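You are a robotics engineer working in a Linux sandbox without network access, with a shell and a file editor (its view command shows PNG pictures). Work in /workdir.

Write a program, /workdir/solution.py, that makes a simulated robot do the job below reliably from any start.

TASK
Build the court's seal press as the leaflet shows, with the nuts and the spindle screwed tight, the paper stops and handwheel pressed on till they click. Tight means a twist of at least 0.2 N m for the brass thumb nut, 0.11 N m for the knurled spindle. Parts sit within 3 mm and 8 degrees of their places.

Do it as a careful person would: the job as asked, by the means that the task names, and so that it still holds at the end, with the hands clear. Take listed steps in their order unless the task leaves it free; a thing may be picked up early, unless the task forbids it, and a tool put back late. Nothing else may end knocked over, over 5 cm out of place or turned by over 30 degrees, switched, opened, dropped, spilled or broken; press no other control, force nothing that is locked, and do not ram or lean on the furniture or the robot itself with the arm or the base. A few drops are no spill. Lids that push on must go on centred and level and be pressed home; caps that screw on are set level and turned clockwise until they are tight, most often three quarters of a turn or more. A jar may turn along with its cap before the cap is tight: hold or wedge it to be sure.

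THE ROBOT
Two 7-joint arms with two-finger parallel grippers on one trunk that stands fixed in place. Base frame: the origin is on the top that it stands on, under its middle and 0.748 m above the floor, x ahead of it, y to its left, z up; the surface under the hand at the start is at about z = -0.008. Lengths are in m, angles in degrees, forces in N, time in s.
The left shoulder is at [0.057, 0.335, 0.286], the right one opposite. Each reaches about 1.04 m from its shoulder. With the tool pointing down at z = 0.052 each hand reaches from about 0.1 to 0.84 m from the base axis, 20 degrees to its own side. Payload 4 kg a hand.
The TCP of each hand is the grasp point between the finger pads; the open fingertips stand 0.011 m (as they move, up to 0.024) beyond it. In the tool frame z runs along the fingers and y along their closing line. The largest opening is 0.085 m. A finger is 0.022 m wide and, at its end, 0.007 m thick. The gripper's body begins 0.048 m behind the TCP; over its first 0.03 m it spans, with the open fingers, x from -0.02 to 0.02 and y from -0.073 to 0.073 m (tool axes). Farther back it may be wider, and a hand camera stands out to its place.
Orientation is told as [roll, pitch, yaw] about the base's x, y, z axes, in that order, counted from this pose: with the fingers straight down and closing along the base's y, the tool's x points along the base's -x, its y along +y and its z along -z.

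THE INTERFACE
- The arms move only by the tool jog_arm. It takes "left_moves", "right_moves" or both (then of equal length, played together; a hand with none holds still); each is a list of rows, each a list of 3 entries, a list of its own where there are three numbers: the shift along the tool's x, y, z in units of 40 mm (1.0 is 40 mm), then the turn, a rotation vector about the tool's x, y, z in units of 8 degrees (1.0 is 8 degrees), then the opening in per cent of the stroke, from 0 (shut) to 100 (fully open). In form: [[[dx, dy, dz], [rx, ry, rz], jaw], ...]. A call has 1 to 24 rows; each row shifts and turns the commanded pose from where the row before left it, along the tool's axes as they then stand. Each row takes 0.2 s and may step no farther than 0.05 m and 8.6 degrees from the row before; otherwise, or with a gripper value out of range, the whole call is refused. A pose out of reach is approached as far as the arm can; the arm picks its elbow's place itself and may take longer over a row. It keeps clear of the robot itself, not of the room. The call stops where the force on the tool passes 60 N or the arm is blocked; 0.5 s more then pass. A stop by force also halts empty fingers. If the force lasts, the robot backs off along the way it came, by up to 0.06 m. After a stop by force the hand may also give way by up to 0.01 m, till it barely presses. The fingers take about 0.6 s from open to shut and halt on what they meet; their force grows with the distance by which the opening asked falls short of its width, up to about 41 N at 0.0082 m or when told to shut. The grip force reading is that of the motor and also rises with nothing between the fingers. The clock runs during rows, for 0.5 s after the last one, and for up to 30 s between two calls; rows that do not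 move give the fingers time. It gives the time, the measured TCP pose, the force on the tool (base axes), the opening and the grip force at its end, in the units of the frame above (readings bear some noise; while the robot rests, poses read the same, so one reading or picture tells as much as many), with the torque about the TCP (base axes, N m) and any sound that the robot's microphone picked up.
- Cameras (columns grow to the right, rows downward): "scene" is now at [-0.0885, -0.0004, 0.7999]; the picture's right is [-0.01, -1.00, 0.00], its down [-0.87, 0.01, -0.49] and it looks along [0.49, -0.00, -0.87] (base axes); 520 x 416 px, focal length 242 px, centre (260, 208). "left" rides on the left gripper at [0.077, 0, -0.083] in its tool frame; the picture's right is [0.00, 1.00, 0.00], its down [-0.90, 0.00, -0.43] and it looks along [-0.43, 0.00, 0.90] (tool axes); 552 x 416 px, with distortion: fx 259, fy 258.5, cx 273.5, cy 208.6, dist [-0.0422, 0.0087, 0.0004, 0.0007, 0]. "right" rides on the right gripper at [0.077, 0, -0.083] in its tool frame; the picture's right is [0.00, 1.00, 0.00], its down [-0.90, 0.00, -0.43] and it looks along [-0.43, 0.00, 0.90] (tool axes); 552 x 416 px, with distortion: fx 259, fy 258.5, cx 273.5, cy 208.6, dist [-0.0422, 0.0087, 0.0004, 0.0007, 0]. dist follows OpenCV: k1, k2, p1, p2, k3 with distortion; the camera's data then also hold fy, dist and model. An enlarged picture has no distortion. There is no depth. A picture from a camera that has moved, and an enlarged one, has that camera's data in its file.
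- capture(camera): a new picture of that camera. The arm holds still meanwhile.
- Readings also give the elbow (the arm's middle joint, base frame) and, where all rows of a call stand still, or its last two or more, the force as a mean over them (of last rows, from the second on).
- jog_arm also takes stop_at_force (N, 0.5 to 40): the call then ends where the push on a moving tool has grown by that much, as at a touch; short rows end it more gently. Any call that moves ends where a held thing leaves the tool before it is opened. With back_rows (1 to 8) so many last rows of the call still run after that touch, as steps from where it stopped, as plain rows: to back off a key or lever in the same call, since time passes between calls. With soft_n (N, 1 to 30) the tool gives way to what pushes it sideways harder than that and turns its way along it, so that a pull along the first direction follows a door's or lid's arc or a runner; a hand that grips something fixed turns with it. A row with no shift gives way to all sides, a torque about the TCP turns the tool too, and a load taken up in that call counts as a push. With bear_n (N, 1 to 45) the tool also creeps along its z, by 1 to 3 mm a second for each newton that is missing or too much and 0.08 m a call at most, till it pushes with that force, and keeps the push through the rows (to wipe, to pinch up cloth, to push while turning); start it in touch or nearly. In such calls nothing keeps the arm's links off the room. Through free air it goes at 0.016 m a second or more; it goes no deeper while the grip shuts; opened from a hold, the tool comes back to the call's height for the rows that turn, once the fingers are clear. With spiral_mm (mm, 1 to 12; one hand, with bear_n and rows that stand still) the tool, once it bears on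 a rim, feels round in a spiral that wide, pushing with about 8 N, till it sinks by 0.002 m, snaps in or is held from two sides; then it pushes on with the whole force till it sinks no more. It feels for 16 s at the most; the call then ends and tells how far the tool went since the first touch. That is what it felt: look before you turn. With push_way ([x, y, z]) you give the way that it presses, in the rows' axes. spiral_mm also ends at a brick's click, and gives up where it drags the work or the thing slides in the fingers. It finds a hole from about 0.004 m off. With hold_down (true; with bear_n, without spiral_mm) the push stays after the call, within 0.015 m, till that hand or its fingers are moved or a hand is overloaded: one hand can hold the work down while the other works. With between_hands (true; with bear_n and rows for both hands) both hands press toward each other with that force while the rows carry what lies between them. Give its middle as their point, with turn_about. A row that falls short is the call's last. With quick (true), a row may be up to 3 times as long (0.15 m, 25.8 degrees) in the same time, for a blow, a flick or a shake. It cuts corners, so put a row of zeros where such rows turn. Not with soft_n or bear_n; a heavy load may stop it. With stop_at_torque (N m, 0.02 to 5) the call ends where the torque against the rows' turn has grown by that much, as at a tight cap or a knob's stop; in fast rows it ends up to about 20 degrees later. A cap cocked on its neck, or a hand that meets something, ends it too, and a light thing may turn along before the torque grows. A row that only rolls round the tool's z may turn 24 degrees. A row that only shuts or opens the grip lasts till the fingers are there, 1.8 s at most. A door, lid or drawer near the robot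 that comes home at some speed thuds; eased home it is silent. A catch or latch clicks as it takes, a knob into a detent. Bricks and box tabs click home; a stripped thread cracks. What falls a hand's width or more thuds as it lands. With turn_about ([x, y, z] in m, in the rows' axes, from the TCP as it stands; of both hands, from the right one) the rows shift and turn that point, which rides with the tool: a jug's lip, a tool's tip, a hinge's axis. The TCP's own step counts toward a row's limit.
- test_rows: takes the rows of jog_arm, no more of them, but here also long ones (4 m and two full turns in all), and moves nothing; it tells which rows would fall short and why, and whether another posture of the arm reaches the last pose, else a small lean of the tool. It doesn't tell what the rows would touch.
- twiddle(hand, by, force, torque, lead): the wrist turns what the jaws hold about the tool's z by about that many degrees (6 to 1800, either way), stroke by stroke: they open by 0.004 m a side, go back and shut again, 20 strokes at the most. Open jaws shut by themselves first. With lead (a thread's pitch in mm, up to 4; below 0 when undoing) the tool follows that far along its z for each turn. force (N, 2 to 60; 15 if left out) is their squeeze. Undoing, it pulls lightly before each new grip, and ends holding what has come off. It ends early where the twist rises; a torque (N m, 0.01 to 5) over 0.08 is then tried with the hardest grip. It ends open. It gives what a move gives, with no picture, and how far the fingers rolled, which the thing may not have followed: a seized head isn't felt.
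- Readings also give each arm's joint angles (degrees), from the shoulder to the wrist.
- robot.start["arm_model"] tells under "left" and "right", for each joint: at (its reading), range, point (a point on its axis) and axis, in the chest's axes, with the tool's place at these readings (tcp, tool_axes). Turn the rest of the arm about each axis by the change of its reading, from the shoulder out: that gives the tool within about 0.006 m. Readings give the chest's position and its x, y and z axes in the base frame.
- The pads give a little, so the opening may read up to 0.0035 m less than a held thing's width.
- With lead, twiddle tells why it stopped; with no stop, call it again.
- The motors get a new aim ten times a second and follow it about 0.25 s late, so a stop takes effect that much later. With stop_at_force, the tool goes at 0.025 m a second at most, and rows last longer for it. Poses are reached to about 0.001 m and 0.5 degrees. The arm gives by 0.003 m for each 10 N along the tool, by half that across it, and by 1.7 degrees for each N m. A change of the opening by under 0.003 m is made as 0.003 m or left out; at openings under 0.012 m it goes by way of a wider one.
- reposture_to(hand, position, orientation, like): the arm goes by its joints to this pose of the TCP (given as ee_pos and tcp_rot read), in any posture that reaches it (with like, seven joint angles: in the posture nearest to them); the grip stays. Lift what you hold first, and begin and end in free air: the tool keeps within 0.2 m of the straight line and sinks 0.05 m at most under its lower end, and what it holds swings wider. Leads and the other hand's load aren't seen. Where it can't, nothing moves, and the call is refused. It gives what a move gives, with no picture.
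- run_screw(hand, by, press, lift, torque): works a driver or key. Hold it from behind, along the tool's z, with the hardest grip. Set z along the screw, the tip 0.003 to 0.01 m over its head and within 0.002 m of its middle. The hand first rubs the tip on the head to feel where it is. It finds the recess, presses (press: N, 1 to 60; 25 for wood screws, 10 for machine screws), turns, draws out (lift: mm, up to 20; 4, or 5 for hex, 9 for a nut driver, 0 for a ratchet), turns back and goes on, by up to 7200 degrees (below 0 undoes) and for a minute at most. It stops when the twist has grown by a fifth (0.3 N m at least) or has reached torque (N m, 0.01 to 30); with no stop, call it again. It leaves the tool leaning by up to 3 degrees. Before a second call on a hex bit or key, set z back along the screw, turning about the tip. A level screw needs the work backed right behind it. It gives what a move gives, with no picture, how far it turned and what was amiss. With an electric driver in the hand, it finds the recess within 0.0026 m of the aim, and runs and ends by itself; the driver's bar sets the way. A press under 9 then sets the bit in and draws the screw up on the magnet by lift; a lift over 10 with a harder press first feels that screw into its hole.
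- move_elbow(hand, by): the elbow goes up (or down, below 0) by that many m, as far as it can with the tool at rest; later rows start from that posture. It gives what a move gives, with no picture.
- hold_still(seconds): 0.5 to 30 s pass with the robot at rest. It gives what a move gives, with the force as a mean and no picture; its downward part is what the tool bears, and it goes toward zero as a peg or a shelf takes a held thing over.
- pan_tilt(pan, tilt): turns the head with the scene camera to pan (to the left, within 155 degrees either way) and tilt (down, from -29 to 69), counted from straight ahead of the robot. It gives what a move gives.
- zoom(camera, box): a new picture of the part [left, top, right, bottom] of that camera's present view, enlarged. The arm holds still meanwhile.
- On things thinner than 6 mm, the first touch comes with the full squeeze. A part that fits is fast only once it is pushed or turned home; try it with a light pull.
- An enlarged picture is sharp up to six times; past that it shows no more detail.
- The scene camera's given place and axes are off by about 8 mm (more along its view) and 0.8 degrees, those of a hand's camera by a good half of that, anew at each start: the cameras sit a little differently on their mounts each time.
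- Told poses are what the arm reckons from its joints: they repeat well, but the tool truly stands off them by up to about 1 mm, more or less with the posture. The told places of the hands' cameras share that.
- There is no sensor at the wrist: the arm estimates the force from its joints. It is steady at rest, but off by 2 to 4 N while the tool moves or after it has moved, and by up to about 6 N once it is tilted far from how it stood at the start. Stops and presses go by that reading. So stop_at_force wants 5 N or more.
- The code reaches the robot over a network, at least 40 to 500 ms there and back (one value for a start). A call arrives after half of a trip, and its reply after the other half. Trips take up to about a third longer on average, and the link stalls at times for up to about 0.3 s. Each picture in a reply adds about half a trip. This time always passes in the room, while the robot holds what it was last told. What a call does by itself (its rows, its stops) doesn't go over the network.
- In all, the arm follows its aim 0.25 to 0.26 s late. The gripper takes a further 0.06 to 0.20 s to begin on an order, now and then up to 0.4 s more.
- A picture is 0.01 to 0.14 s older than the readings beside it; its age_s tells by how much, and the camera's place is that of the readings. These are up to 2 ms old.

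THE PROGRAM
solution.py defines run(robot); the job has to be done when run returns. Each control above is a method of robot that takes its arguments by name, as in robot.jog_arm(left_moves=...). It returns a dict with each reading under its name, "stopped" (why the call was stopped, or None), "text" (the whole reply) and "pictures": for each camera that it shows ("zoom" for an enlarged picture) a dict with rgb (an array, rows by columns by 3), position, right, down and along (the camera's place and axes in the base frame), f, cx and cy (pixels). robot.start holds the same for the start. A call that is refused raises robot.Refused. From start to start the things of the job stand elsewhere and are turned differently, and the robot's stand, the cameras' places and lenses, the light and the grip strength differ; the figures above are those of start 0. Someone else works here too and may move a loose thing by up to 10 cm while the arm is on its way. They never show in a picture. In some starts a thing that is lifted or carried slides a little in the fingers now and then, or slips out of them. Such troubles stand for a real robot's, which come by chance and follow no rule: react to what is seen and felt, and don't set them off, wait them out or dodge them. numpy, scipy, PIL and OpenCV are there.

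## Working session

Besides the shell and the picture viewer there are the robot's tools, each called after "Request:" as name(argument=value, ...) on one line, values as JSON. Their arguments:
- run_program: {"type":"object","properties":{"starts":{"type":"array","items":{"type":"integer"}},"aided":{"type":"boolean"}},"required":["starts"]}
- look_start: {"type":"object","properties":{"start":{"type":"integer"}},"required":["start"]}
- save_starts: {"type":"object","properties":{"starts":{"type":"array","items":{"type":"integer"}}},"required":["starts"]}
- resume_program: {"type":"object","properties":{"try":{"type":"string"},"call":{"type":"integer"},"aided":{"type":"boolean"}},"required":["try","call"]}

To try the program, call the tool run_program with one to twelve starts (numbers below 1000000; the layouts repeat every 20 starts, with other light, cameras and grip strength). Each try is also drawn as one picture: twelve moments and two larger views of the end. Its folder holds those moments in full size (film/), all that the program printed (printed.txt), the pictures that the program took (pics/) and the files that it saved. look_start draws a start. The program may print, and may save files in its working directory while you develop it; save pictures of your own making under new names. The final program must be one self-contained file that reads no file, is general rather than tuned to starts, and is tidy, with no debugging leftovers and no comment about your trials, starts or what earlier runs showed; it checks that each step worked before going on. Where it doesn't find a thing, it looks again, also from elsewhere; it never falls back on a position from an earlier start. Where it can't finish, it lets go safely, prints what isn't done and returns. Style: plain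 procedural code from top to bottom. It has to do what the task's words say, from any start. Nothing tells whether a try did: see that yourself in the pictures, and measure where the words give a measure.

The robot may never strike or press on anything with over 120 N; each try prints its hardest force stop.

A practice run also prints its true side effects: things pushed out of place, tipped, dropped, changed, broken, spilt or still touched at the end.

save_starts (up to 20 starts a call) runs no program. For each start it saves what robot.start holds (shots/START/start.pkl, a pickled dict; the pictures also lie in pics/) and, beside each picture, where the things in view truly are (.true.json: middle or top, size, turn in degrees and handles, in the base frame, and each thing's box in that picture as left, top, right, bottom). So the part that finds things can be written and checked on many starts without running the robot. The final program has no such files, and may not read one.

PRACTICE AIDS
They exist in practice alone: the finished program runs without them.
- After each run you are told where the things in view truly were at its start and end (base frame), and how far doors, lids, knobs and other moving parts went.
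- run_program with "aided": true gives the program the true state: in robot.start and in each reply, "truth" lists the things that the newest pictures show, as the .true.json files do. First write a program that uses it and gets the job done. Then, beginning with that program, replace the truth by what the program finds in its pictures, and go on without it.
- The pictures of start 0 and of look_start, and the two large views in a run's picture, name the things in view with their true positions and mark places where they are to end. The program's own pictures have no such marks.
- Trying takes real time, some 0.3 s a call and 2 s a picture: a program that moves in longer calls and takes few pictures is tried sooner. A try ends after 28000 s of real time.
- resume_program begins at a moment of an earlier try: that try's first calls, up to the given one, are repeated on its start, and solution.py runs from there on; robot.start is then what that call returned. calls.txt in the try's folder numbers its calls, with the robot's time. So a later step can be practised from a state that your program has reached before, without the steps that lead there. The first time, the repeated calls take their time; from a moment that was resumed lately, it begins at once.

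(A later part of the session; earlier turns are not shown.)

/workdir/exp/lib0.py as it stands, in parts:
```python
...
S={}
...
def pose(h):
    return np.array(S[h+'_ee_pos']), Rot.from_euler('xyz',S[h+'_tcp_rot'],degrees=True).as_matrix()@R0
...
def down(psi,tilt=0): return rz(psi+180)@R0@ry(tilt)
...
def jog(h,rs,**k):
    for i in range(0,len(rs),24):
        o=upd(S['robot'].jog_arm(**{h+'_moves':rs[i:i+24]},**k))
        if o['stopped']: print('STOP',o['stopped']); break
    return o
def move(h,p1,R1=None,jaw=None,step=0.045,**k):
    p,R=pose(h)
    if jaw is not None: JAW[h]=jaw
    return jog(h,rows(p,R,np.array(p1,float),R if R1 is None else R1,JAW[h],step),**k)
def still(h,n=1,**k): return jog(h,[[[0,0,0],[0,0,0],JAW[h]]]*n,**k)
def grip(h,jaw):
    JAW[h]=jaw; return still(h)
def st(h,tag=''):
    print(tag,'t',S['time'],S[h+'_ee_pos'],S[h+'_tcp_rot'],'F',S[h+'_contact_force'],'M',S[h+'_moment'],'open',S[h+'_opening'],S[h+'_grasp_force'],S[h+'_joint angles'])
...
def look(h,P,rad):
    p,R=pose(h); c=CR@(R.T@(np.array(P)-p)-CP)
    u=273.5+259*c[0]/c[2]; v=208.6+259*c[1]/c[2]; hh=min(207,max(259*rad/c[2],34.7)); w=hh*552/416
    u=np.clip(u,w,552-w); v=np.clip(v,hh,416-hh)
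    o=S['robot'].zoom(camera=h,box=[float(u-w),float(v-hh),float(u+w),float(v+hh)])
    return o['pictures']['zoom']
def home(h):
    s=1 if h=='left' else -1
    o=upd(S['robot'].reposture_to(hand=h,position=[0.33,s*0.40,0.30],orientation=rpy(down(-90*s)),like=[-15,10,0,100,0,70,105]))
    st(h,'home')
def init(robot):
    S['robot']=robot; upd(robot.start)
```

View /workdir/v/a.png

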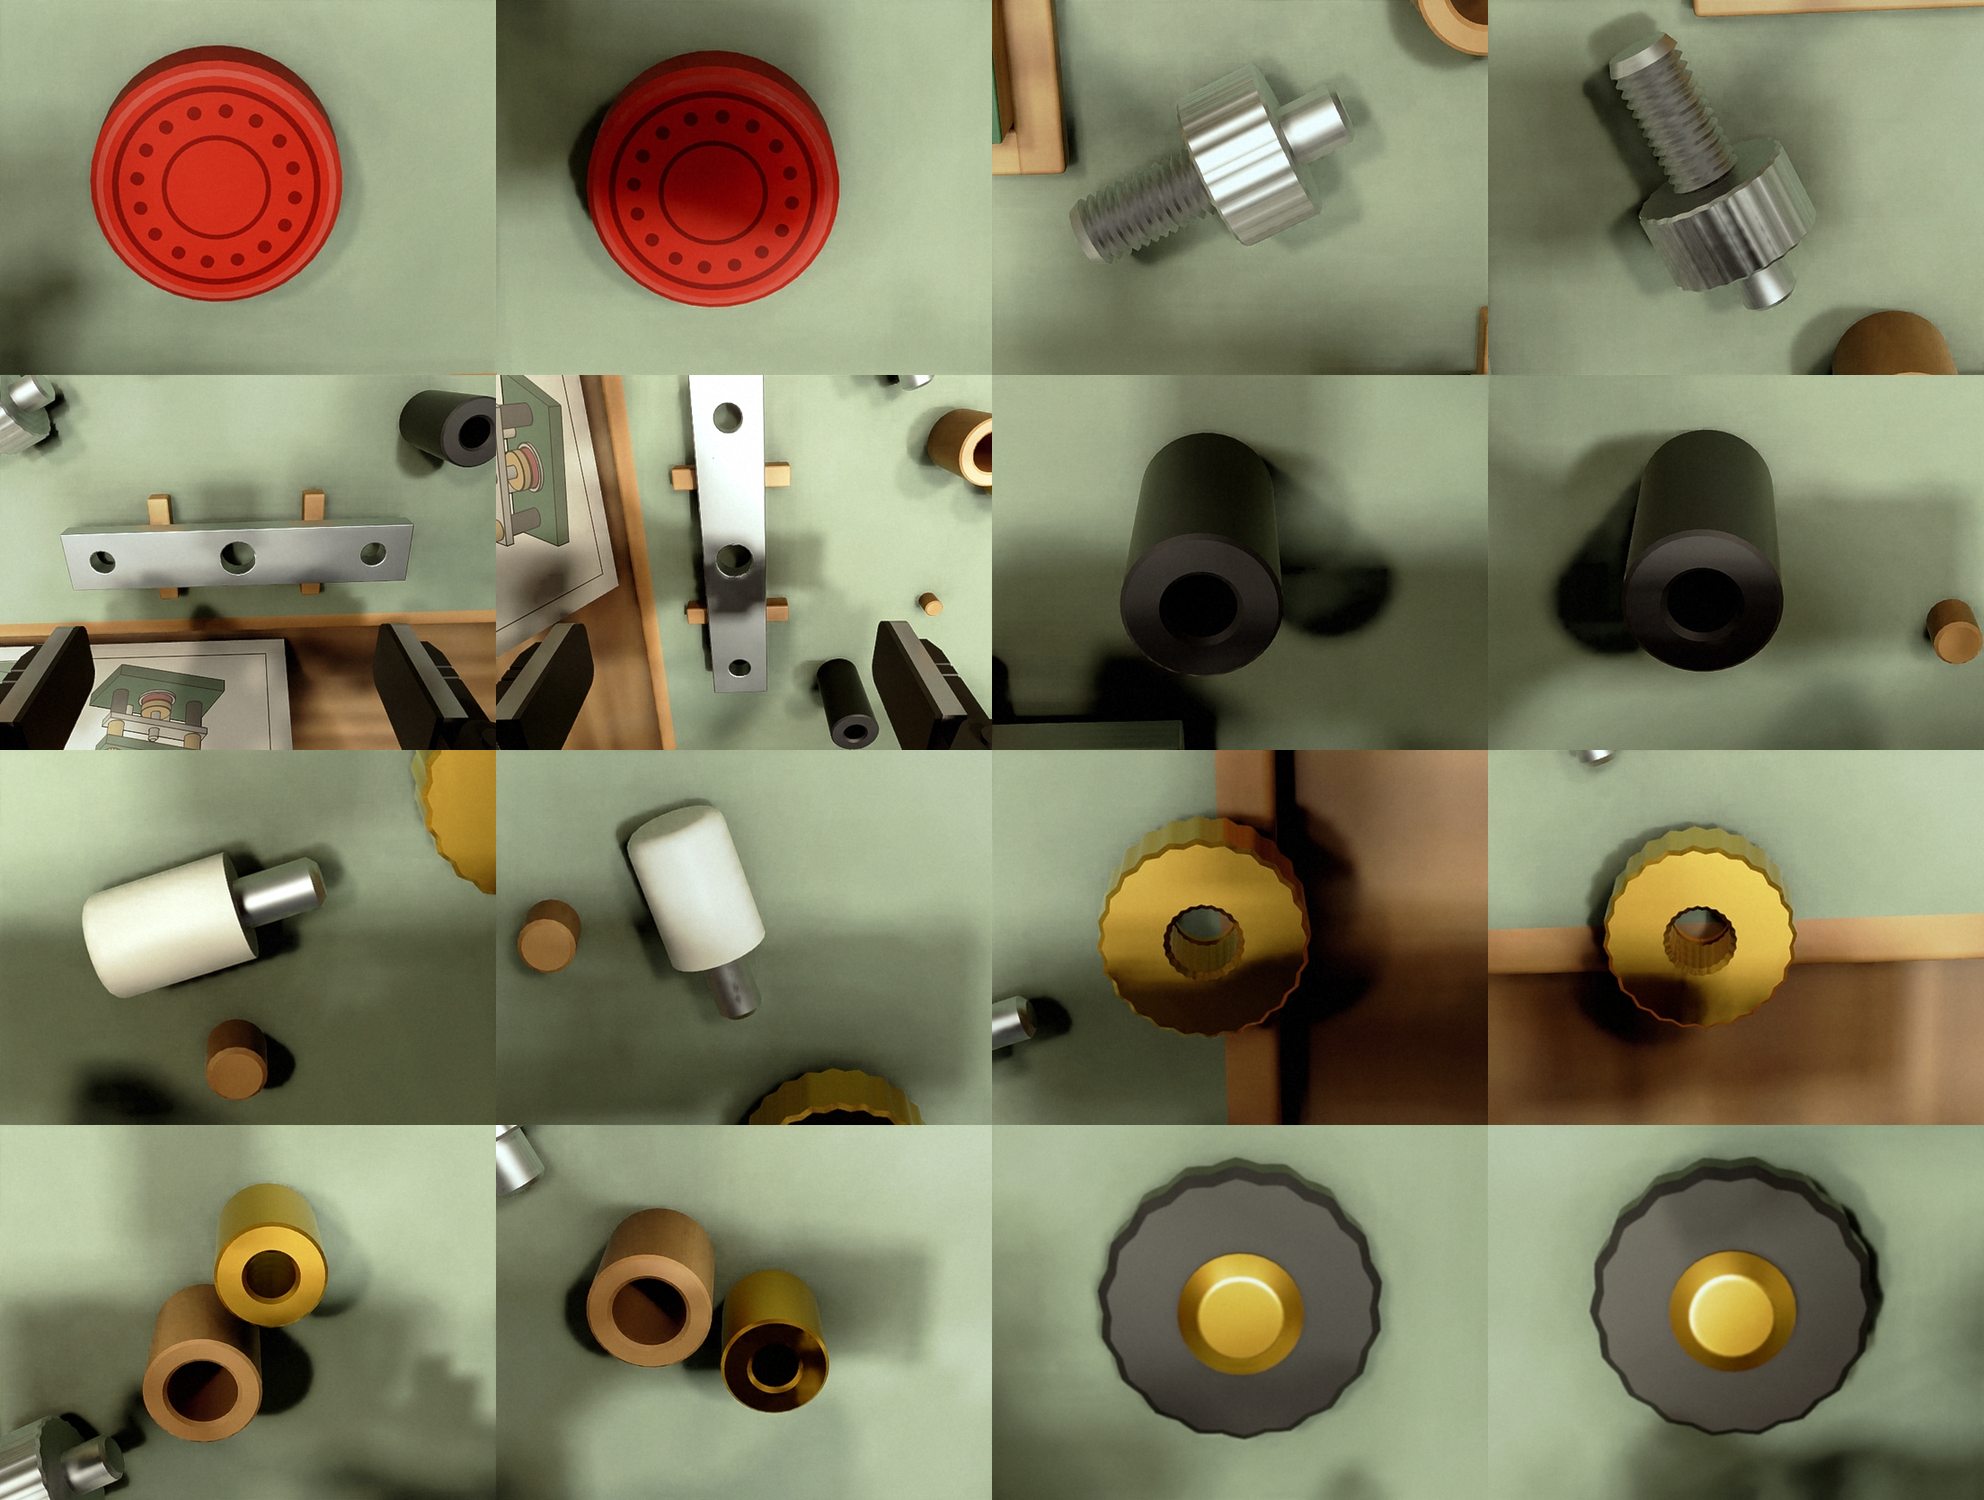

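View /workdir/v/b.png

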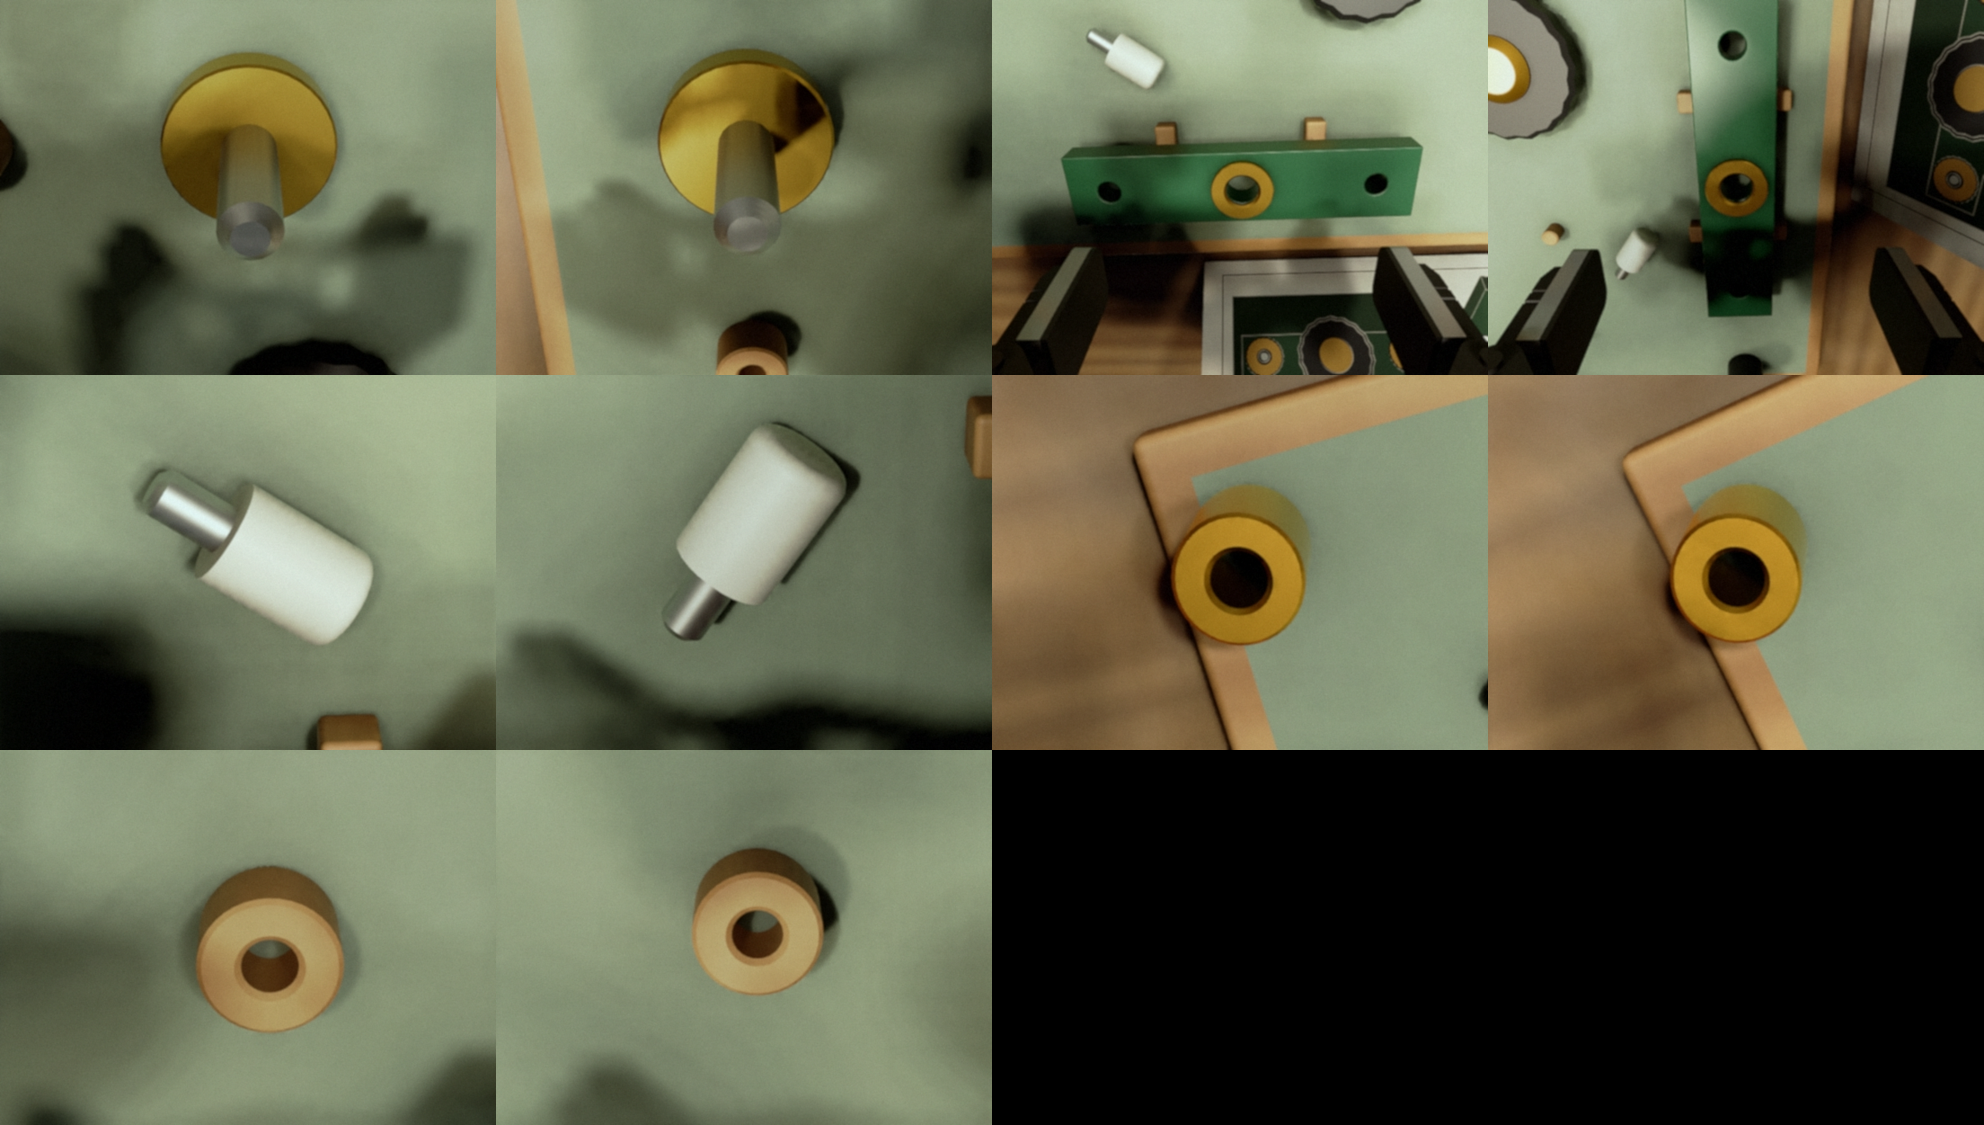

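```bash
cd /workdir && cat > dev.py <<'EOF'
import json,glob,numpy as np,cv2,pickle,os
from PIL import Image
from scipy.spatial.transform import Rotation as Rot
np.set_printoptions(precision=4,suppress=True,linewidth=200)
def load(f):
    p=json.load(open(f[:-4]+'.json'))
    for k in ('position','right','down','along'): p[k]=np.array(p[k])
    p['rgb']=np.array(Image.open(f).convert('RGB')); p['file']=f
    return p
def zooms(d): return [load(f) for f in sorted(glob.glob(d+'/pics/*zoom.png'),key=lambda f:int(os.path.basename(f).split('_')[0]))]
def sheet(ims,out,cols=3,scale=1.0):
    ims=[cv2.resize(i,None,fx=scale,fy=scale,interpolation=cv2.INTER_AREA if scale<1 else cv2.INTER_CUBIC) for i in ims]
    h=max(i.shape[0] for i in ims);w=max(i.shape[1] for i in ims)
    M=np.zeros((h*((len(ims)+cols-1)//cols),w*cols,3),np.uint8)
    for k,i in enumerate(ims): M[k//cols*h:k//cols*h+i.shape[0],k%cols*w:k%cols*w+i.shape[1]]=i
    Image.fromarray(M).save(out)
EOF
cat > exp/cal1.py <<'EOF'
import sys; sys.path.insert(0,'/workdir')
from dev import *
from scipy.optimize import least_squares
Z=zooms('runs/006_start3')
def cam(p,x):
    R=Rot.from_matrix(np.array([p['right'],p['down'],p['along']]).T).as_matrix()
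    return p['position']+R@x[:3], R@Rot.from_rotvec(x[3:6]).as_matrix()
def proj(p,x,P):
    c,R=cam(p,x); q=(P-c)@R; return np.array([p['cx'],p['cy']])+p['f']*q[:2]/q[2],q[2]
out={}
for h,pics in (('left',Z[:24]),('right',Z[38:62])):
    H=np.array([[0.308,0.0515,0.017],[0.309,0.0015,0.017]]); obs=[]
    for i,p in enumerate(pics):
        g=cv2.GaussianBlur(p['rgb'][...,1].astype(np.float32),(0,0),0.7)
        for k in range(2):
            uv,d=proj(p,np.zeros(6),H[k]); s=p['f']/d
            bg=cv2.morphologyEx(g,cv2.MORPH_CLOSE,cv2.getStructuringElement(cv2.MORPH_ELLIPSE,(int(0.009*s)|1,)*2))
            n,L,stt,c=cv2.connectedComponentsWithStats((g<0.5*bg).astype(np.uint8))
            ok=[j for j in range(1,n) if 22<stt[j,4]/s/s*1e6<45 and np.linalg.norm(c[j]-uv)<0.012*s and stt[j,4]>0.68*stt[j,2]*stt[j,3]]
            if len(ok)==1: obs.append((i,k,c[ok[0]]+0.5))
    def res(x):
        r=[]
        for i,k,uv in obs:
            u,d=proj(pics[i],x,x[6+3*k:9+3*k]); r.append((u-uv)*d/pics[i]['f']*1000)
        return np.ravel(r)
    s=least_squares(res,np.r_[np.zeros(6),H.ravel()],loss='soft_l1',f_scale=0.3,x_scale=0.001)
    print(h,s.x[:3]*1000,np.degrees(s.x[3:6]),s.x[6:]*1000,np.linalg.norm(s.x[6:9]-s.x[9:]))
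    r=res(s.x).reshape(-1,2); print(' '.join('%d/%d:%.2f,%.2f'%(o[0],o[1],*q) for o,q in zip(obs,r)))
    out[h]=s.x
pickle.dump(out,open('exp/cal3.pkl','wb'))
EOF
python3 exp/cal1.py
```

```text
left [ 0.8262  1.06   -4.4214] [ 0.0912  1.043  -0.879 ] [307.7887  53.5055  16.9807 310.6132   1.5659  17.1579] 0.05201664321449099
0/0:-0.10,-0.16 0/1:-0.01,-0.60 1/0:-0.09,-0.10 2/0:-0.06,-0.00 2/1:0.11,0.21 3/0:-0.07,-0.04 4/0:-0.03,-0.04 4/1:0.15,-0.35 5/0:-0.24,-0.08 6/0:0.45,0.06 6/1:0.37,0.22 7/0:0.45,0.02 7/1:0.38,0.19 8/0:-0.06,0.25 8/1:-0.14,0.21 9/0:-0.06,0.10 9/1:-0.17,0.08 10/0:-0.01,0.04 10/1:-0.03,-0.16 11/0:-0.01,-0.07 11/1:-0.02,-0.33 12/0:0.07,-0.07 13/0:0.24,-0.06 14/0:-0.16,0.04 14/1:-0.21,-0.04 15/0:-0.23,0.01 15/1:-0.22,-0.05 16/0:0.09,0.08 16/1:0.20,0.06 17/0:0.12,0.06 17/1:0.25,-0.02 18/0:-0.09,0.07 18/1:-0.10,0.12 19/0:-0.06,0.14 19/1:-0.05,0.21 20/0:-0.10,-0.04 21/0:0.00,-0.37 22/0:-0.01,-0.00 23/0:0.05,-0.07
right [ -1.0358  -0.8523 -10.8801] [-0.6052  0.4084  0.0543] [308.2172  53.4636  17.4105 309.9426   0.709   17.3356] 0.05278281534830205
0/0:-0.05,0.18 0/1:0.01,0.03 1/1:-0.07,0.09 2/0:0.02,0.04 3/0:0.01,-0.11 5/0:-0.26,-0.18 5/1:-0.05,-0.45 6/0:0.04,0.06 6/1:0.23,0.09 7/0:0.13,0.09 7/1:0.29,0.12 9/0:0.11,0.17 9/1:0.17,0.10 10/0:-0.30,-0.24 10/1:-0.28,-0.22 11/0:-0.43,-0.17 12/0:-0.08,-0.08 13/0:0.09,-0.18 14/0:0.11,-0.17 14/1:-0.05,-0.18 15/0:0.08,-0.16 15/1:-0.08,-0.14 16/0:0.11,-0.13 16/1:0.20,-0.04 17/0:0.12,0.01 17/1:0.16,0.06 18/0:-0.07,0.06 18/1:-0.07,0.07 19/0:-0.10,0.04 19/1:-0.09,0.06 20/0:-0.21,0.22 21/0:-0.11,0.17 22/0:0.04,0.13 22/1:0.10,0.30 23/1:0.05,0.14
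```

```bash
cd /workdir && sed -e "s/return np.array(\[p\['cx'\],p\['cy'\]\])+p\['f'\]\*q\[:2\]\/q\[2\],q\[2\]/return np.array([p['cx'],p['cy']])+p['f']*(1+(x[12] if len(x)>12 else 0))*q[:2]\/q[2],q[2]/" -e "s/np.r_\[np.zeros(6),H.ravel()\]/np.r_[np.zeros(6),H.ravel(),0]/" -e "s/s.x\[6:9\]-s.x\[9:\]/s.x[6:9]-s.x[9:12]/" exp/cal1.py > exp/cal2.py && python3 exp/cal2.py
```

```text
left [ 0.8478  1.4256 -5.0745] [ 0.2214  1.0248 -0.8529] [307.6868  53.3919  16.9601 310.4848   1.643   17.1343   7.0561] 0.05182486507438225
0/0:-0.12,-0.17 0/1:0.01,-0.60 1/0:-0.10,-0.11 2/0:-0.04,-0.01 2/1:0.10,0.22 3/0:-0.06,-0.04 4/0:0.00,-0.05 4/1:0.13,-0.35 5/0:-0.21,-0.08 6/0:0.45,0.04 6/1:0.35,0.21 7/0:0.45,0.00 7/1:0.37,0.18 8/0:-0.03,0.25 8/1:-0.16,0.23 9/0:-0.03,0.10 9/1:-0.19,0.10 10/0:-0.01,0.05 10/1:-0.04,-0.17 11/0:-0.01,-0.05 11/1:-0.03,-0.34 12/0:0.07,-0.09 13/0:0.25,-0.08 14/0:-0.13,0.05 14/1:-0.23,-0.04 15/0:-0.21,0.02 15/1:-0.24,-0.05 16/0:0.09,0.10 16/1:0.19,0.07 17/0:0.12,0.08 17/1:0.25,-0.01 18/0:-0.08,0.06 18/1:-0.12,0.10 19/0:-0.04,0.14 19/1:-0.07,0.19 20/0:-0.10,-0.01 21/0:0.00,-0.35 22/0:-0.05,-0.01 23/0:0.02,-0.07
right [ -0.9948  -0.5293 -11.4278] [-0.4883  0.3934  0.0787] [308.127   53.3539  17.4034 309.812    0.7751  17.319    6.2439] 0.052605934459978416
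0/0:-0.07,0.18 0/1:0.02,0.03 1/1:-0.06,0.09 2/0:0.03,0.05 3/0:0.02,-0.09 5/0:-0.24,-0.18 5/1:-0.08,-0.46 6/0:0.04,0.05 6/1:0.21,0.07 7/0:0.13,0.09 7/1:0.28,0.11 9/0:0.13,0.18 9/1:0.14,0.11 10/0:-0.30,-0.25 10/1:-0.28,-0.20 11/0:-0.42,-0.18 12/0:-0.08,-0.06 13/0:0.09,-0.16 14/0:0.13,-0.17 14/1:-0.07,-0.17 15/0:0.10,-0.16 15/1:-0.10,-0.13 16/0:0.12,-0.13 16/1:0.20,-0.03 17/0:0.13,0.01 17/1:0.16,0.08 18/0:-0.06,0.05 18/1:-0.09,0.06 19/0:-0.09,0.03 19/1:-0.11,0.06 20/0:-0.21,0.20 21/0:-0.12,0.15 22/0:0.04,0.12 22/1:0.12,0.30 23/1:0.07,0.14
```

```bash
cd /workdir && cat > exp/e4.py <<'EOF'
LOG=[]
def shot(h,P,rad,tag):
    pic=look(h,P,rad); LOG.append(dict(tag=tag,hand=h,pic=pic,pose=pose(h),other=pose('left' if h=='right' else 'right'),open=S[h+'_opening'],lopen=S['left_opening'],q=S[h+'_joint angles']))
def run(robot):
    init(robot)
    home('left'); home('right')
    for h,s in (('left',1),('right',-1)):
        move(h,[0.26,0.2*s,0.2],down(90*s*0.5))
        for j in (100,70,50,30,15,0):
            grip(h,j); p,R=pose(h)
            shot(h,p+R[:,2]*0.005,max(0.025,j*0.00042),'own')
        move(h,[0.3,0.3*s,0.25],down(-90*s))
    move('right',[0.36,-0.1,0.25],down(90,85)); st('right')
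    for psi in (0,-90):
        move('left',[0.36,0.25,0.2],down(psi)); st('left'); still('left')
        shot('right',[0.36,0.25,0.29],0.12,'side')
    for j in (100,70,50,30,15,0):
        grip('left',j)
        shot('right',[0.36,0.25,0.24],0.07,'front')
    move('left',[0.36,0.03,0.33],down(0)); still('left'); shot('right',[0.36,0.03,0.33],0.035,'tip')
    pickle.dump(LOG,open('log.pkl','wb'))
    move('right',[0.3,-0.3,0.25],down(90))
    move('left',[0.19,0.1,0.2],down(-90)); move('left',[0.19,0.1,0.04],down(-90)); st('left')
    for k in range(3): still('left'); st('left','still')
    o=move('left',[0.19,0.1,0.01],step=0.002,stop_at_force=6); st('left','touch')
    for k in range(3): still('left'); st('left','still')
    for k in range(5): jog('left',[[[0,0,0.025],[0,0,0],0]]); st('left','1mm')
    for k in range(3): still('left'); st('left','still')
    for k in range(8): jog('left',[[[0,0,-0.025],[0,0,0],0]]); st('left','-1mm')
    for k in range(4): jog('left',[[[0.005,0,0],[0,0,0],0]]); st('left','0.2mm')
    o=still('left',10,bear_n=15); st('left','bear'); print(o['text'][-300:])
    still('left'); st('left','still')
    move('left',[0.19,0.1,0.1])
EOF
cat exp/lib0.py exp/e4.py > solution.py
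```

```text
(no output)
```

Request:
run_program(starts=[3])

```text
start 3: the program ran to its end; ended at 120 s after 85 calls; force stops 0; side effects: none; picture: runs/007_start3/film.png
truly, at the start (base frame, m): red counter die middle [0.381, 0.006, 0.007], turned 15.0 degrees; brass seal die middle [0.215, -0.136, 0.024], turned -89.0 degrees; steel guide bar middle [0.377, 0.218, 0.013], turned -89.0 degrees; green bridge middle [0.386, -0.162, 0.017], turned -89.0 degrees; long black pillar middle [0.328, 0.288, 0.019], turned 75.0 degrees; short brass pillar middle [0.27, 0.189, 0.013], turned 89.0 degrees; long black pillar middle [0.391, -0.286, 0.019], turned 140.0 degrees; short brass pillar middle [0.185, -0.293, 0.013], turned -34.0 degrees; brass thumb nut middle [0.25, 0.345, 0.008], turned -177.0 degrees; white paper stop middle [0.268, 0.308, 0.008], turned -71.0 degrees; brass thumb nut middle [0.275, -0.294, 0.008], turned 40.0 degrees; white paper stop middle [0.338, -0.205, 0.008], turned 56.0 degrees; knurled spindle middle [0.326, 0.135, 0.014], turned -64.0 degrees; black handwheel middle [0.3, -0.119, 0.009], turned -89.0 degrees; seal press leaflet middle [0.531, 0.032, 0.124], turned -89.0 degrees; seal press base middle [0.276, 0.026, 0.055], turned -89.0 degrees
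truly, at the end (base frame, m): red counter die middle [0.381, 0.006, 0.007], turned 15.0 degrees; brass seal die middle [0.216, -0.136, 0.024], turned -89.0 degrees; steel guide bar middle [0.377, 0.218, 0.013], turned -89.0 degrees; green bridge middle [0.386, -0.162, 0.017], turned -89.0 degrees; long black pillar middle [0.328, 0.288, 0.019], turned 75.0 degrees; short brass pillar middle [0.27, 0.189, 0.013], turned 89.0 degrees; long black pillar middle [0.391, -0.286, 0.019], turned 140.0 degrees; short brass pillar middle [0.185, -0.293, 0.013], turned -34.0 degrees; brass thumb nut middle [0.25, 0.345, 0.008], turned -177.0 degrees; white paper stop middle [0.27, 0.309, 0.008], turned 18.0 degrees; brass thumb nut middle [0.275, -0.295, 0.008], turned 40.0 degrees; white paper stop middle [0.34, -0.206, 0.008], turned -33.0 degrees; knurled spindle middle [0.335, 0.14, 0.014], turned 26.0 degrees; black handwheel middle [0.3, -0.119, 0.009], turned -89.0 degrees; seal press base middle [0.276, 0.026, 0.055], turned -89.0 degrees; seal press board middle [0.291, 0.026, 0.009], turned -89.0 degrees
 47.7, 12.2, -19.3]
-1mm t 102.3 [0.1891, 0.0999, 0.0253] [-0.1, 0.1, 90.3] F [-0.1, 2.0, 13.6] M [-0.12, 0.02, 0.06] open 0.0 37.2 [47.7, 32.7, -16.8, 140.0, 47.7, 12.2, -19.3]
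-1mm t 103.4 [0.1892, 0.0999, 0.0253] [0.0, 0.2, 90.3] F [0.0, 1.9, 10.2] M [-0.17, 0.02, 0.07] open 0.0 36.9 [47.6, 32.7, -16.9, 140.1, 47.6, 12.2, -19.2]
-1mm t 104.4 [0.1892, 0.0999, 0.0253] [0.0, 0.2, 90.3] F [0.1, 1.6, 6.6] M [-0.19, 0.02, 0.07] open 0.0 36.8 [47.6, 32.7, -16.9, 140.1, 47.6, 12.1, -19.1]
-1mm t 105.6 [0.1892, 0.0999, 0.0253] [0.0, 0.2, 90.3] F [0.2, 1.4, 3.2] M [-0.23, 0.03, 0.07] open 0.0 37.0 [47.5, 32.7, -16.9, 140.1, 47.6, 12.1, -19.1]
-1mm t 106.6 [0.1891, 0.0998, 0.0254] [0.1, 0.3, 90.3] F [0.1, 1.1, -0.1] M [-0.29, 0.02, 0.06] open 0.0 37.3 [47.4, 32.7, -17.0, 140.1, 47.6, 12.1, -19.0]
-1mm t 107.7 [0.1891, 0.1, 0.0264] [0.1, 0.3, 90.3] F [0.0, 0.8, 0.4] M [-0.15, -0.03, 0.01] open 0.0 37.4 [47.1, 32.5, -17.4, 140.1, 47.4, 12.3, -18.9]
-1mm t 108.8 [0.189, 0.1, 0.0274] [0.1, 0.3, 90.3] F [0.1, 1.0, 0.6] M [-0.28, 0.11, 0.02] open 0.0 36.9 [46.8, 32.3, -17.8, 140.0, 47.2, 12.6, -18.7]
-1mm t 109.9 [0.1892, 0.1002, 0.0284] [0.1, 0.3, 90.3] F [0.3, 0.5, 0.7] M [-0.16, 0.22, -0.04] open 0.0 37.0 [46.4, 32.2, -18.2, 140.0, 46.9, 12.9, -18.4]
0.2mm t 111.0 [0.189, 0.1002, 0.0283] [0.1, 0.3, 90.3] F [0.2, 0.4, 0.7] M [-0.15, 0.21, -0.04] open 0.0 37.3 [46.4, 32.2, -18.2, 140.0, 46.9, 12.9, -18.4]
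0.2mm t 112.0 [0.1892, 0.0989, 0.0281] [0.1, 0.3, 90.3] F [-0.5, 0.3, 0.3] M [-0.3, 0.0, -0.16] open 0.0 36.7 [46.4, 32.3, -18.4, 139.8, 46.8, 13.1, -18.4]
0.2mm t 113.1 [0.1891, 0.099, 0.0281] [0.1, 0.3, 90.3] F [-0.4, 0.5, 0.3] M [-0.32, 0.0, -0.16] open 0.0 37.0 [46.4, 32.3, -18.4, 139.8, 46.8, 13.1, -18.4]
0.2mm t 114.2 [0.1891, 0.099, 0.0281] [0.1, 0.3, 90.3] F [-0.5, 0.4, 0.2] M [-0.31, -0.02, -0.16] open 0.0 36.9 [46.4, 32.3, -18.4, 139.8, 46.8, 13.1, -18.4]
bear t 117.1 [0.189, 0.0986, 0.0252] [0.0, 0.1, 90.2] F [-2.0, 1.5, 15.2] M [0.15, 0.04, -0.03] open 0.0 37.2 [47.5, 32.8, -17.3, 139.8, 47.4, 12.5, -19.0]
ngles: [-26.1, -4.8, -29.9, 121.7, -2.7, 62.5, 87.6]
right_elbow: [0.0229, -0.319, 0.705]
left joints allow a turn about the tool's z of: [230.0, -280.0]
chest position: [0.0001, 0.0001, 0.2855]
chest axes: [[1.0, 0.0, 0.0001], [0.0, 1.0, 0.0001], [-0.0001, -0.0001, 1.0]]
head pan, tilt: [6.5, 60.4]
still t 118.2 [0.189, 0.0986, 0.0252] [0.0, 0.1, 90.2] F [-2.0, 1.5, 15.3] M [0.15, 0.04, -0.03] open 0.0 36.5 [47.5, 32.8, -17.3, 139.8, 47.4, 12.5, -19.0]
```

```bash
cd /workdir && head -18 runs/007_start3/printed.txt | cut -c1-130; ls runs/007_start3; python3 - <<'EOF'
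from dev import *
L=pickle.load(open('runs/007_start3/log.pkl','rb')); X=pickle.load(open('exp/cal3.pkl','rb'))
def rect(e,xr,zr,res):
    p=e['pic']; x=X['right']
    R=Rot.from_matrix(np.array([p['right'],p['down'],p['along']]).T).as_matrix()
    c,R=p['position']+R@x[:3], R@Rot.from_rotvec(x[3:6]).as_matrix()
    t=e['other'][0]
    u,v=np.meshgrid(np.arange(*xr,res),np.arange(zr[1],zr[0],-res))
    P=np.stack([t[0]+u/1000,t[1]+0*u,t[2]+v/1000],-1); q=(P-c)@R
    im=cv2.remap(p['rgb'],(p['cx']-.5+p['f']*q[...,0]/q[...,2]).astype('f4'),(p['cy']-.5+p['f']*q[...,1]/q[...,2]).astype('f4'),cv2.INTER_CUBIC)
    im=(255*(im/255.)**0.55).astype('u1')
    g=20 if res>0.2 else 10
    for a in range(-200,300,g):
        if xr[0]<a<xr[1]: k=int((a-xr[0])/res); im[::4,k]=(0,255,255); cv2.putText(im,str(a),(k-10,12),0,0.4,(255,255,0))
        if zr[0]<a<zr[1]: k=int((zr[1]-a)/res); im[k,::4]=(0,255,255); cv2.putText(im,str(a),(0,k),0,0.4,(255,255,0))
    return im
S=[e for e in L if e['tag']=='side']; F=[e for e in L if e['tag']=='front']
sheet([rect(e,(-120,120),(-30,210),0.4) for e in S]+[rect(F[i],(-80,80),(-35,125),0.267) for i in (2,4,5)]+[rect(L[-1],(-36,36),(-36,36),0.12)],'v/a.png',3)
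sheet([e['pic']['rgb'] for e in L if e['tag']=='own'],'v/b.png',6,0.55)
EOF
```

```text
home t 2.6 [0.33, 0.4003, 0.3003] [0.1, 0.0, 90.2] F [0.7, -0.9, -1.7] M [0.04, -0.19, -0.07] open 0.0852 0.1 [-26.5, -2.4, -11.2,
home t 5.9 [0.3301, -0.4003, 0.2999] [-0.1, 0.0, -90.0] F [0.1, 1.6, -0.6] M [-0.32, 0.05, 0.09] open 0.0852 0.0 [-32.5, -2.3, -16
 t 49.4 [0.3601, -0.0997, 0.2497] [-1.8, 85.0, -91.7] F [6.0, 2.6, 0.1] M [-0.05, 0.65, 0.88] open 0.0 34.5 [-36.4, 48.8, -29.7, 1
 t 52.4 [0.3601, 0.2502, 0.199] [0.3, -0.4, -179.7] F [-1.1, 0.5, -0.2] M [-0.17, -0.09, -0.03] open 0.0 33.3 [-7.4, 10.3, -25.0, 
 t 57.2 [0.3602, 0.2501, 0.2006] [-0.3, 0.1, 90.0] F [1.3, 0.9, -2.0] M [0.0, 0.27, 0.02] open 0.0 33.8 [-22.2, 12.2, -43.1, 118.3
 t 83.2 [0.1895, 0.099, 0.0396] [0.3, 0.2, 90.3] F [-2.2, 1.3, -1.6] M [-0.28, -0.36, -0.03] open 0.0 37.3 [42.1, 30.8, -23.6, 139
still t 84.3 [0.1897, 0.0989, 0.0401] [0.1, 0.3, 90.3] F [-1.8, 1.5, -1.6] M [-0.33, -0.31, -0.09] open 0.0 36.7 [42.5, 30.6, -23.
still t 85.4 [0.1896, 0.0989, 0.0401] [0.1, 0.3, 90.3] F [-1.7, 1.5, -1.6] M [-0.33, -0.29, -0.09] open 0.0 37.4 [42.5, 30.6, -23.
still t 86.5 [0.1897, 0.0989, 0.0401] [0.1, 0.3, 90.3] F [-1.7, 1.4, -1.6] M [-0.32, -0.29, -0.09] open 0.0 36.6 [42.5, 30.6, -23.
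STOP stopped in row 9 (left hand): the force on the tool changed by as much as was asked; the commanded pose now lies on the row's
touch t 89.3 [0.189, 0.0999, 0.0254] [0.1, 0.3, 90.2] F [-0.1, 1.0, -0.2] M [-0.29, 0.01, 0.07] open 0.0 37.0 [47.4, 32.7, -17.0, 
still t 90.4 [0.1892, 0.1, 0.0254] [0.1, 0.3, 90.3] F [0.0, 1.3, -0.4] M [-0.27, 0.0, 0.06] open 0.0 37.3 [47.4, 32.7, -17.0, 140.
still t 91.5 [0.1892, 0.0999, 0.0254] [0.1, 0.3, 90.3] F [0.2, 1.4, -0.4] M [-0.28, 0.0, 0.07] open 0.0 37.4 [47.4, 32.7, -17.0, 1
still t 92.6 [0.1892, 0.0999, 0.0254] [0.1, 0.3, 90.3] F [0.2, 1.4, -0.4] M [-0.29, 0.0, 0.07] open 0.0 36.9 [47.4, 32.7, -17.0, 1
1mm t 93.6 [0.1892, 0.0999, 0.0253] [0.0, 0.2, 90.3] F [0.1, 1.4, 3.0] M [-0.24, 0.01, 0.07] open 0.0 36.7 [47.5, 32.7, -16.9, 140
1mm t 94.7 [0.1892, 0.0999, 0.0253] [0.0, 0.2, 90.3] F [0.1, 1.6, 6.5] M [-0.19, 0.02, 0.07] open 0.0 37.1 [47.5, 32.7, -16.9, 140
1mm t 95.8 [0.1891, 0.0999, 0.0253] [0.0, 0.2, 90.3] F [0.0, 1.7, 10.0] M [-0.15, 0.02, 0.08] open 0.0 36.6 [47.6, 32.7, -16.9, 14
1mm t 96.9 [0.1891, 0.0999, 0.0253] [-0.1, 0.1, 90.3] F [-0.1, 2.0, 13.5] M [-0.13, 0.03, 0.07] open 0.0 36.8 [47.7, 32.7, -16.8, 
calls.txt
film
film.png
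log.pkl
pics
printed.txt
solution.py
```

View /workdir/v/a.png

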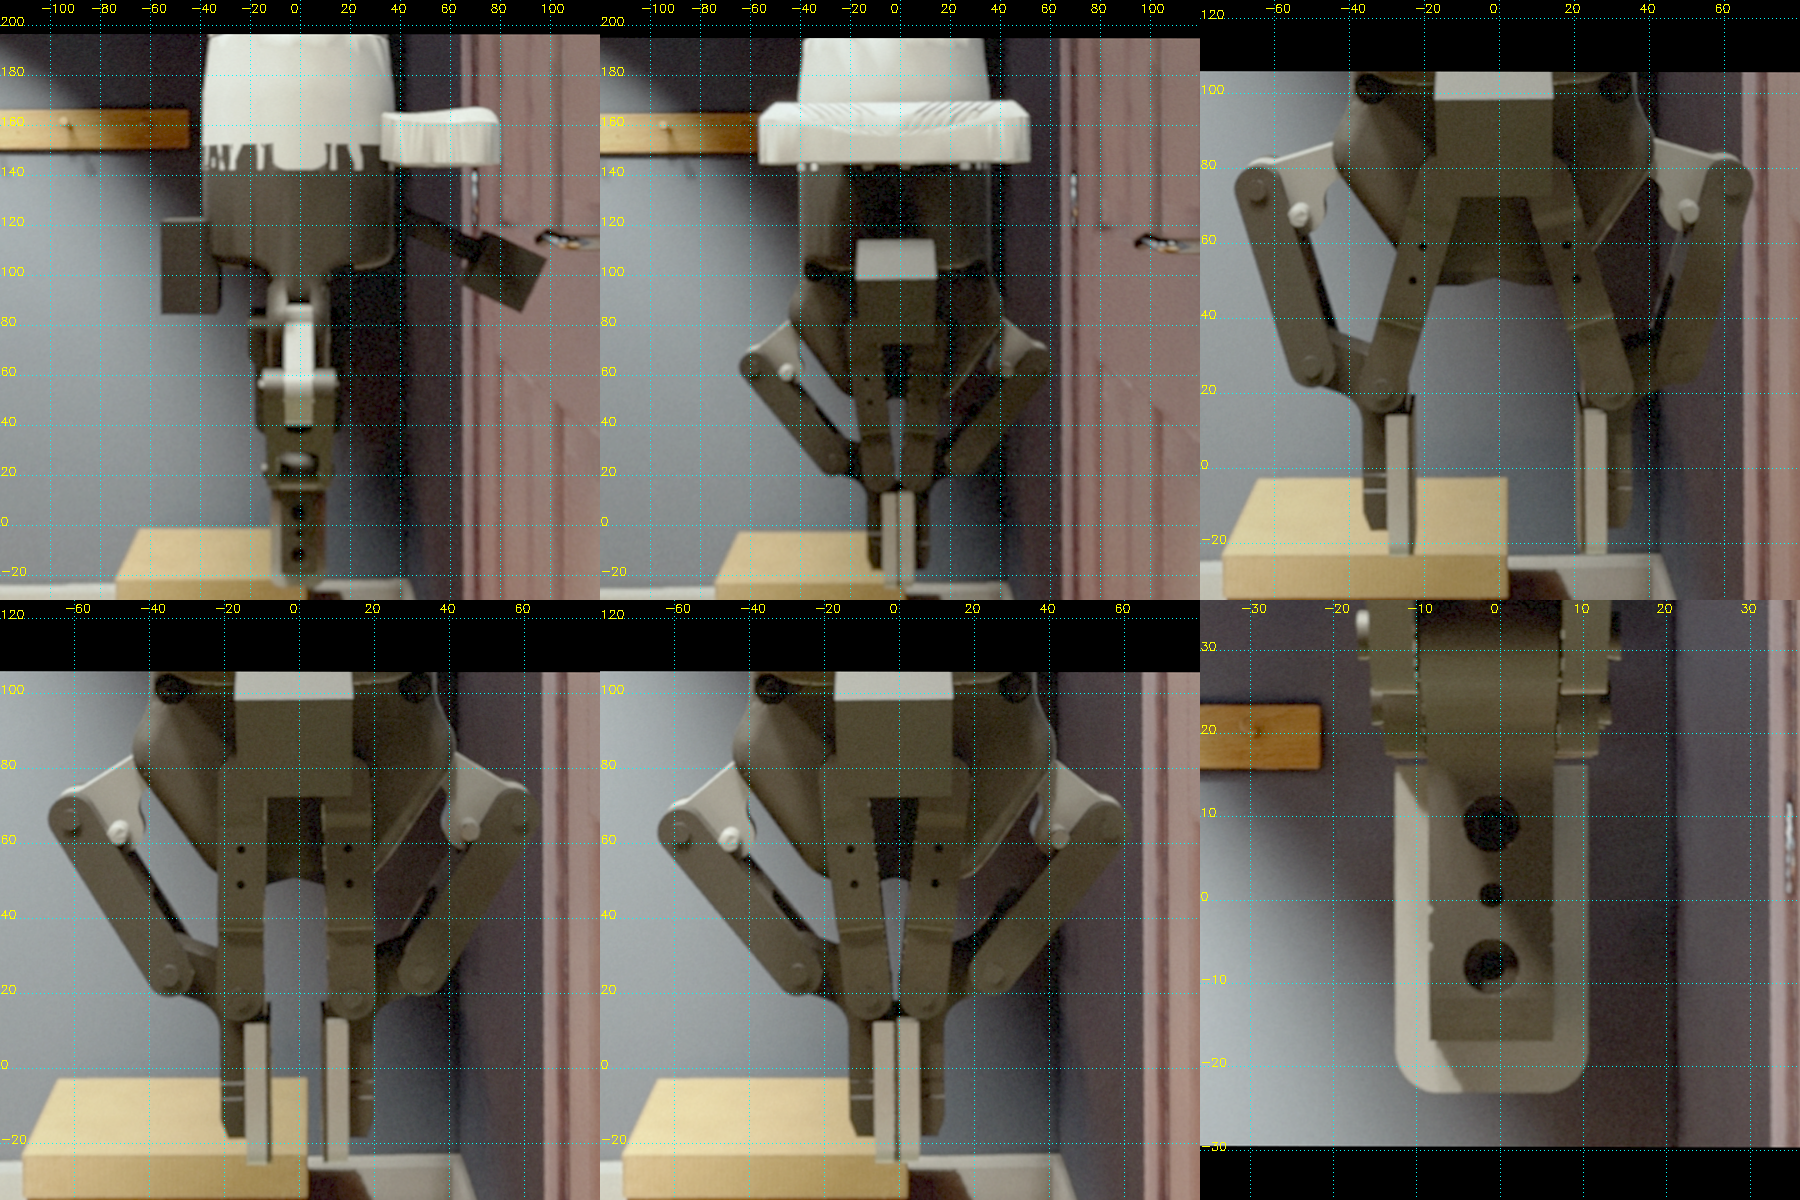

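View /workdir/v/b.png

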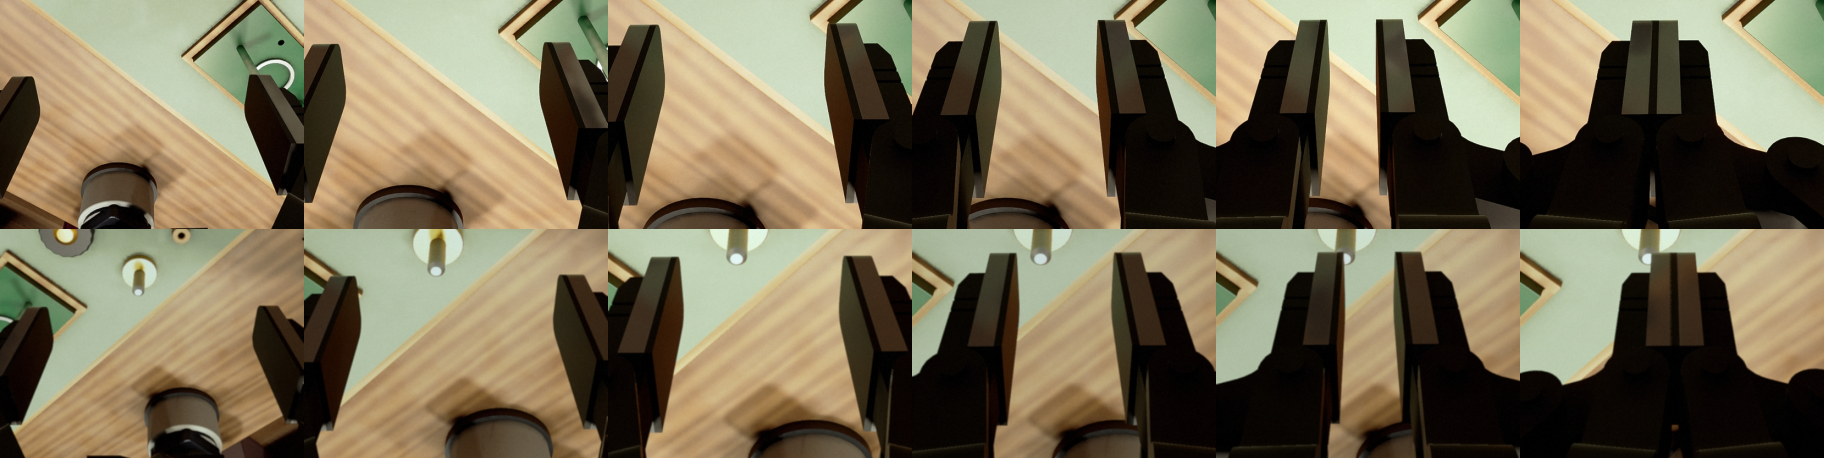

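```bash
cd /workdir && grep STOP runs/007_start3/printed.txt; cat > exp/e5.py <<'EOF'
def run(robot):
    init(robot)
    home('left')
    h='left'
    move(h,[0.28,0.03,0.2],down(-180)); still(h,2)
    p0,R=pose(h); c=np.zeros(3); out=[]
    def step(d,n=1,tag='',**k):
        d=np.array(d,float)/1000
        jog(h,[[list(map(float,R.T@d/0.04/n)),[0,0,0],100]]*n,**k); c[:]+=d
        out.append('%s d=%s n=%d err=%s rot=%s F=%s'%(tag,np.round(d*1000,2),n,np.round((pose(h)[0]-p0-c)*1000,1),S[h+'_tcp_rot'],S[h+'_contact_force']))
    for k in range(10): step([0.2,0,0])
    for k in range(8): step([-0.2,0,0])
    for k in range(6): step([0,0.5,0])
    for k in range(6): step([0,-0.5,0])
    for k in range(8): step([0,0,-2])
    for k in range(3):
        step([0,0,10],1); step([0,0,0],2,'still'); step([0,0,-10],5); step([0,0,0],2,'still')
    for k in range(3):
        step([0,0,20],1); step([0,0,-20],10,'saf',stop_at_force=8); step([0,0,0],2,'still')
    for k in range(3):
        step([30,0,0],1); step([0,0,0],2,'still');step([0,0,0],10,'still'); step([-30,0,0],3); step([0,0,0],2,'still')
    open('out.txt','w').write('\n'.join(out))
EOF
cat exp/lib0.py exp/e5.py > solution.py
```

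```text
STOP stopped in row 9 (left hand): the force on the tool changed by as much as was asked; the commanded pose now lies on the row's line, as far along as the tool got
```

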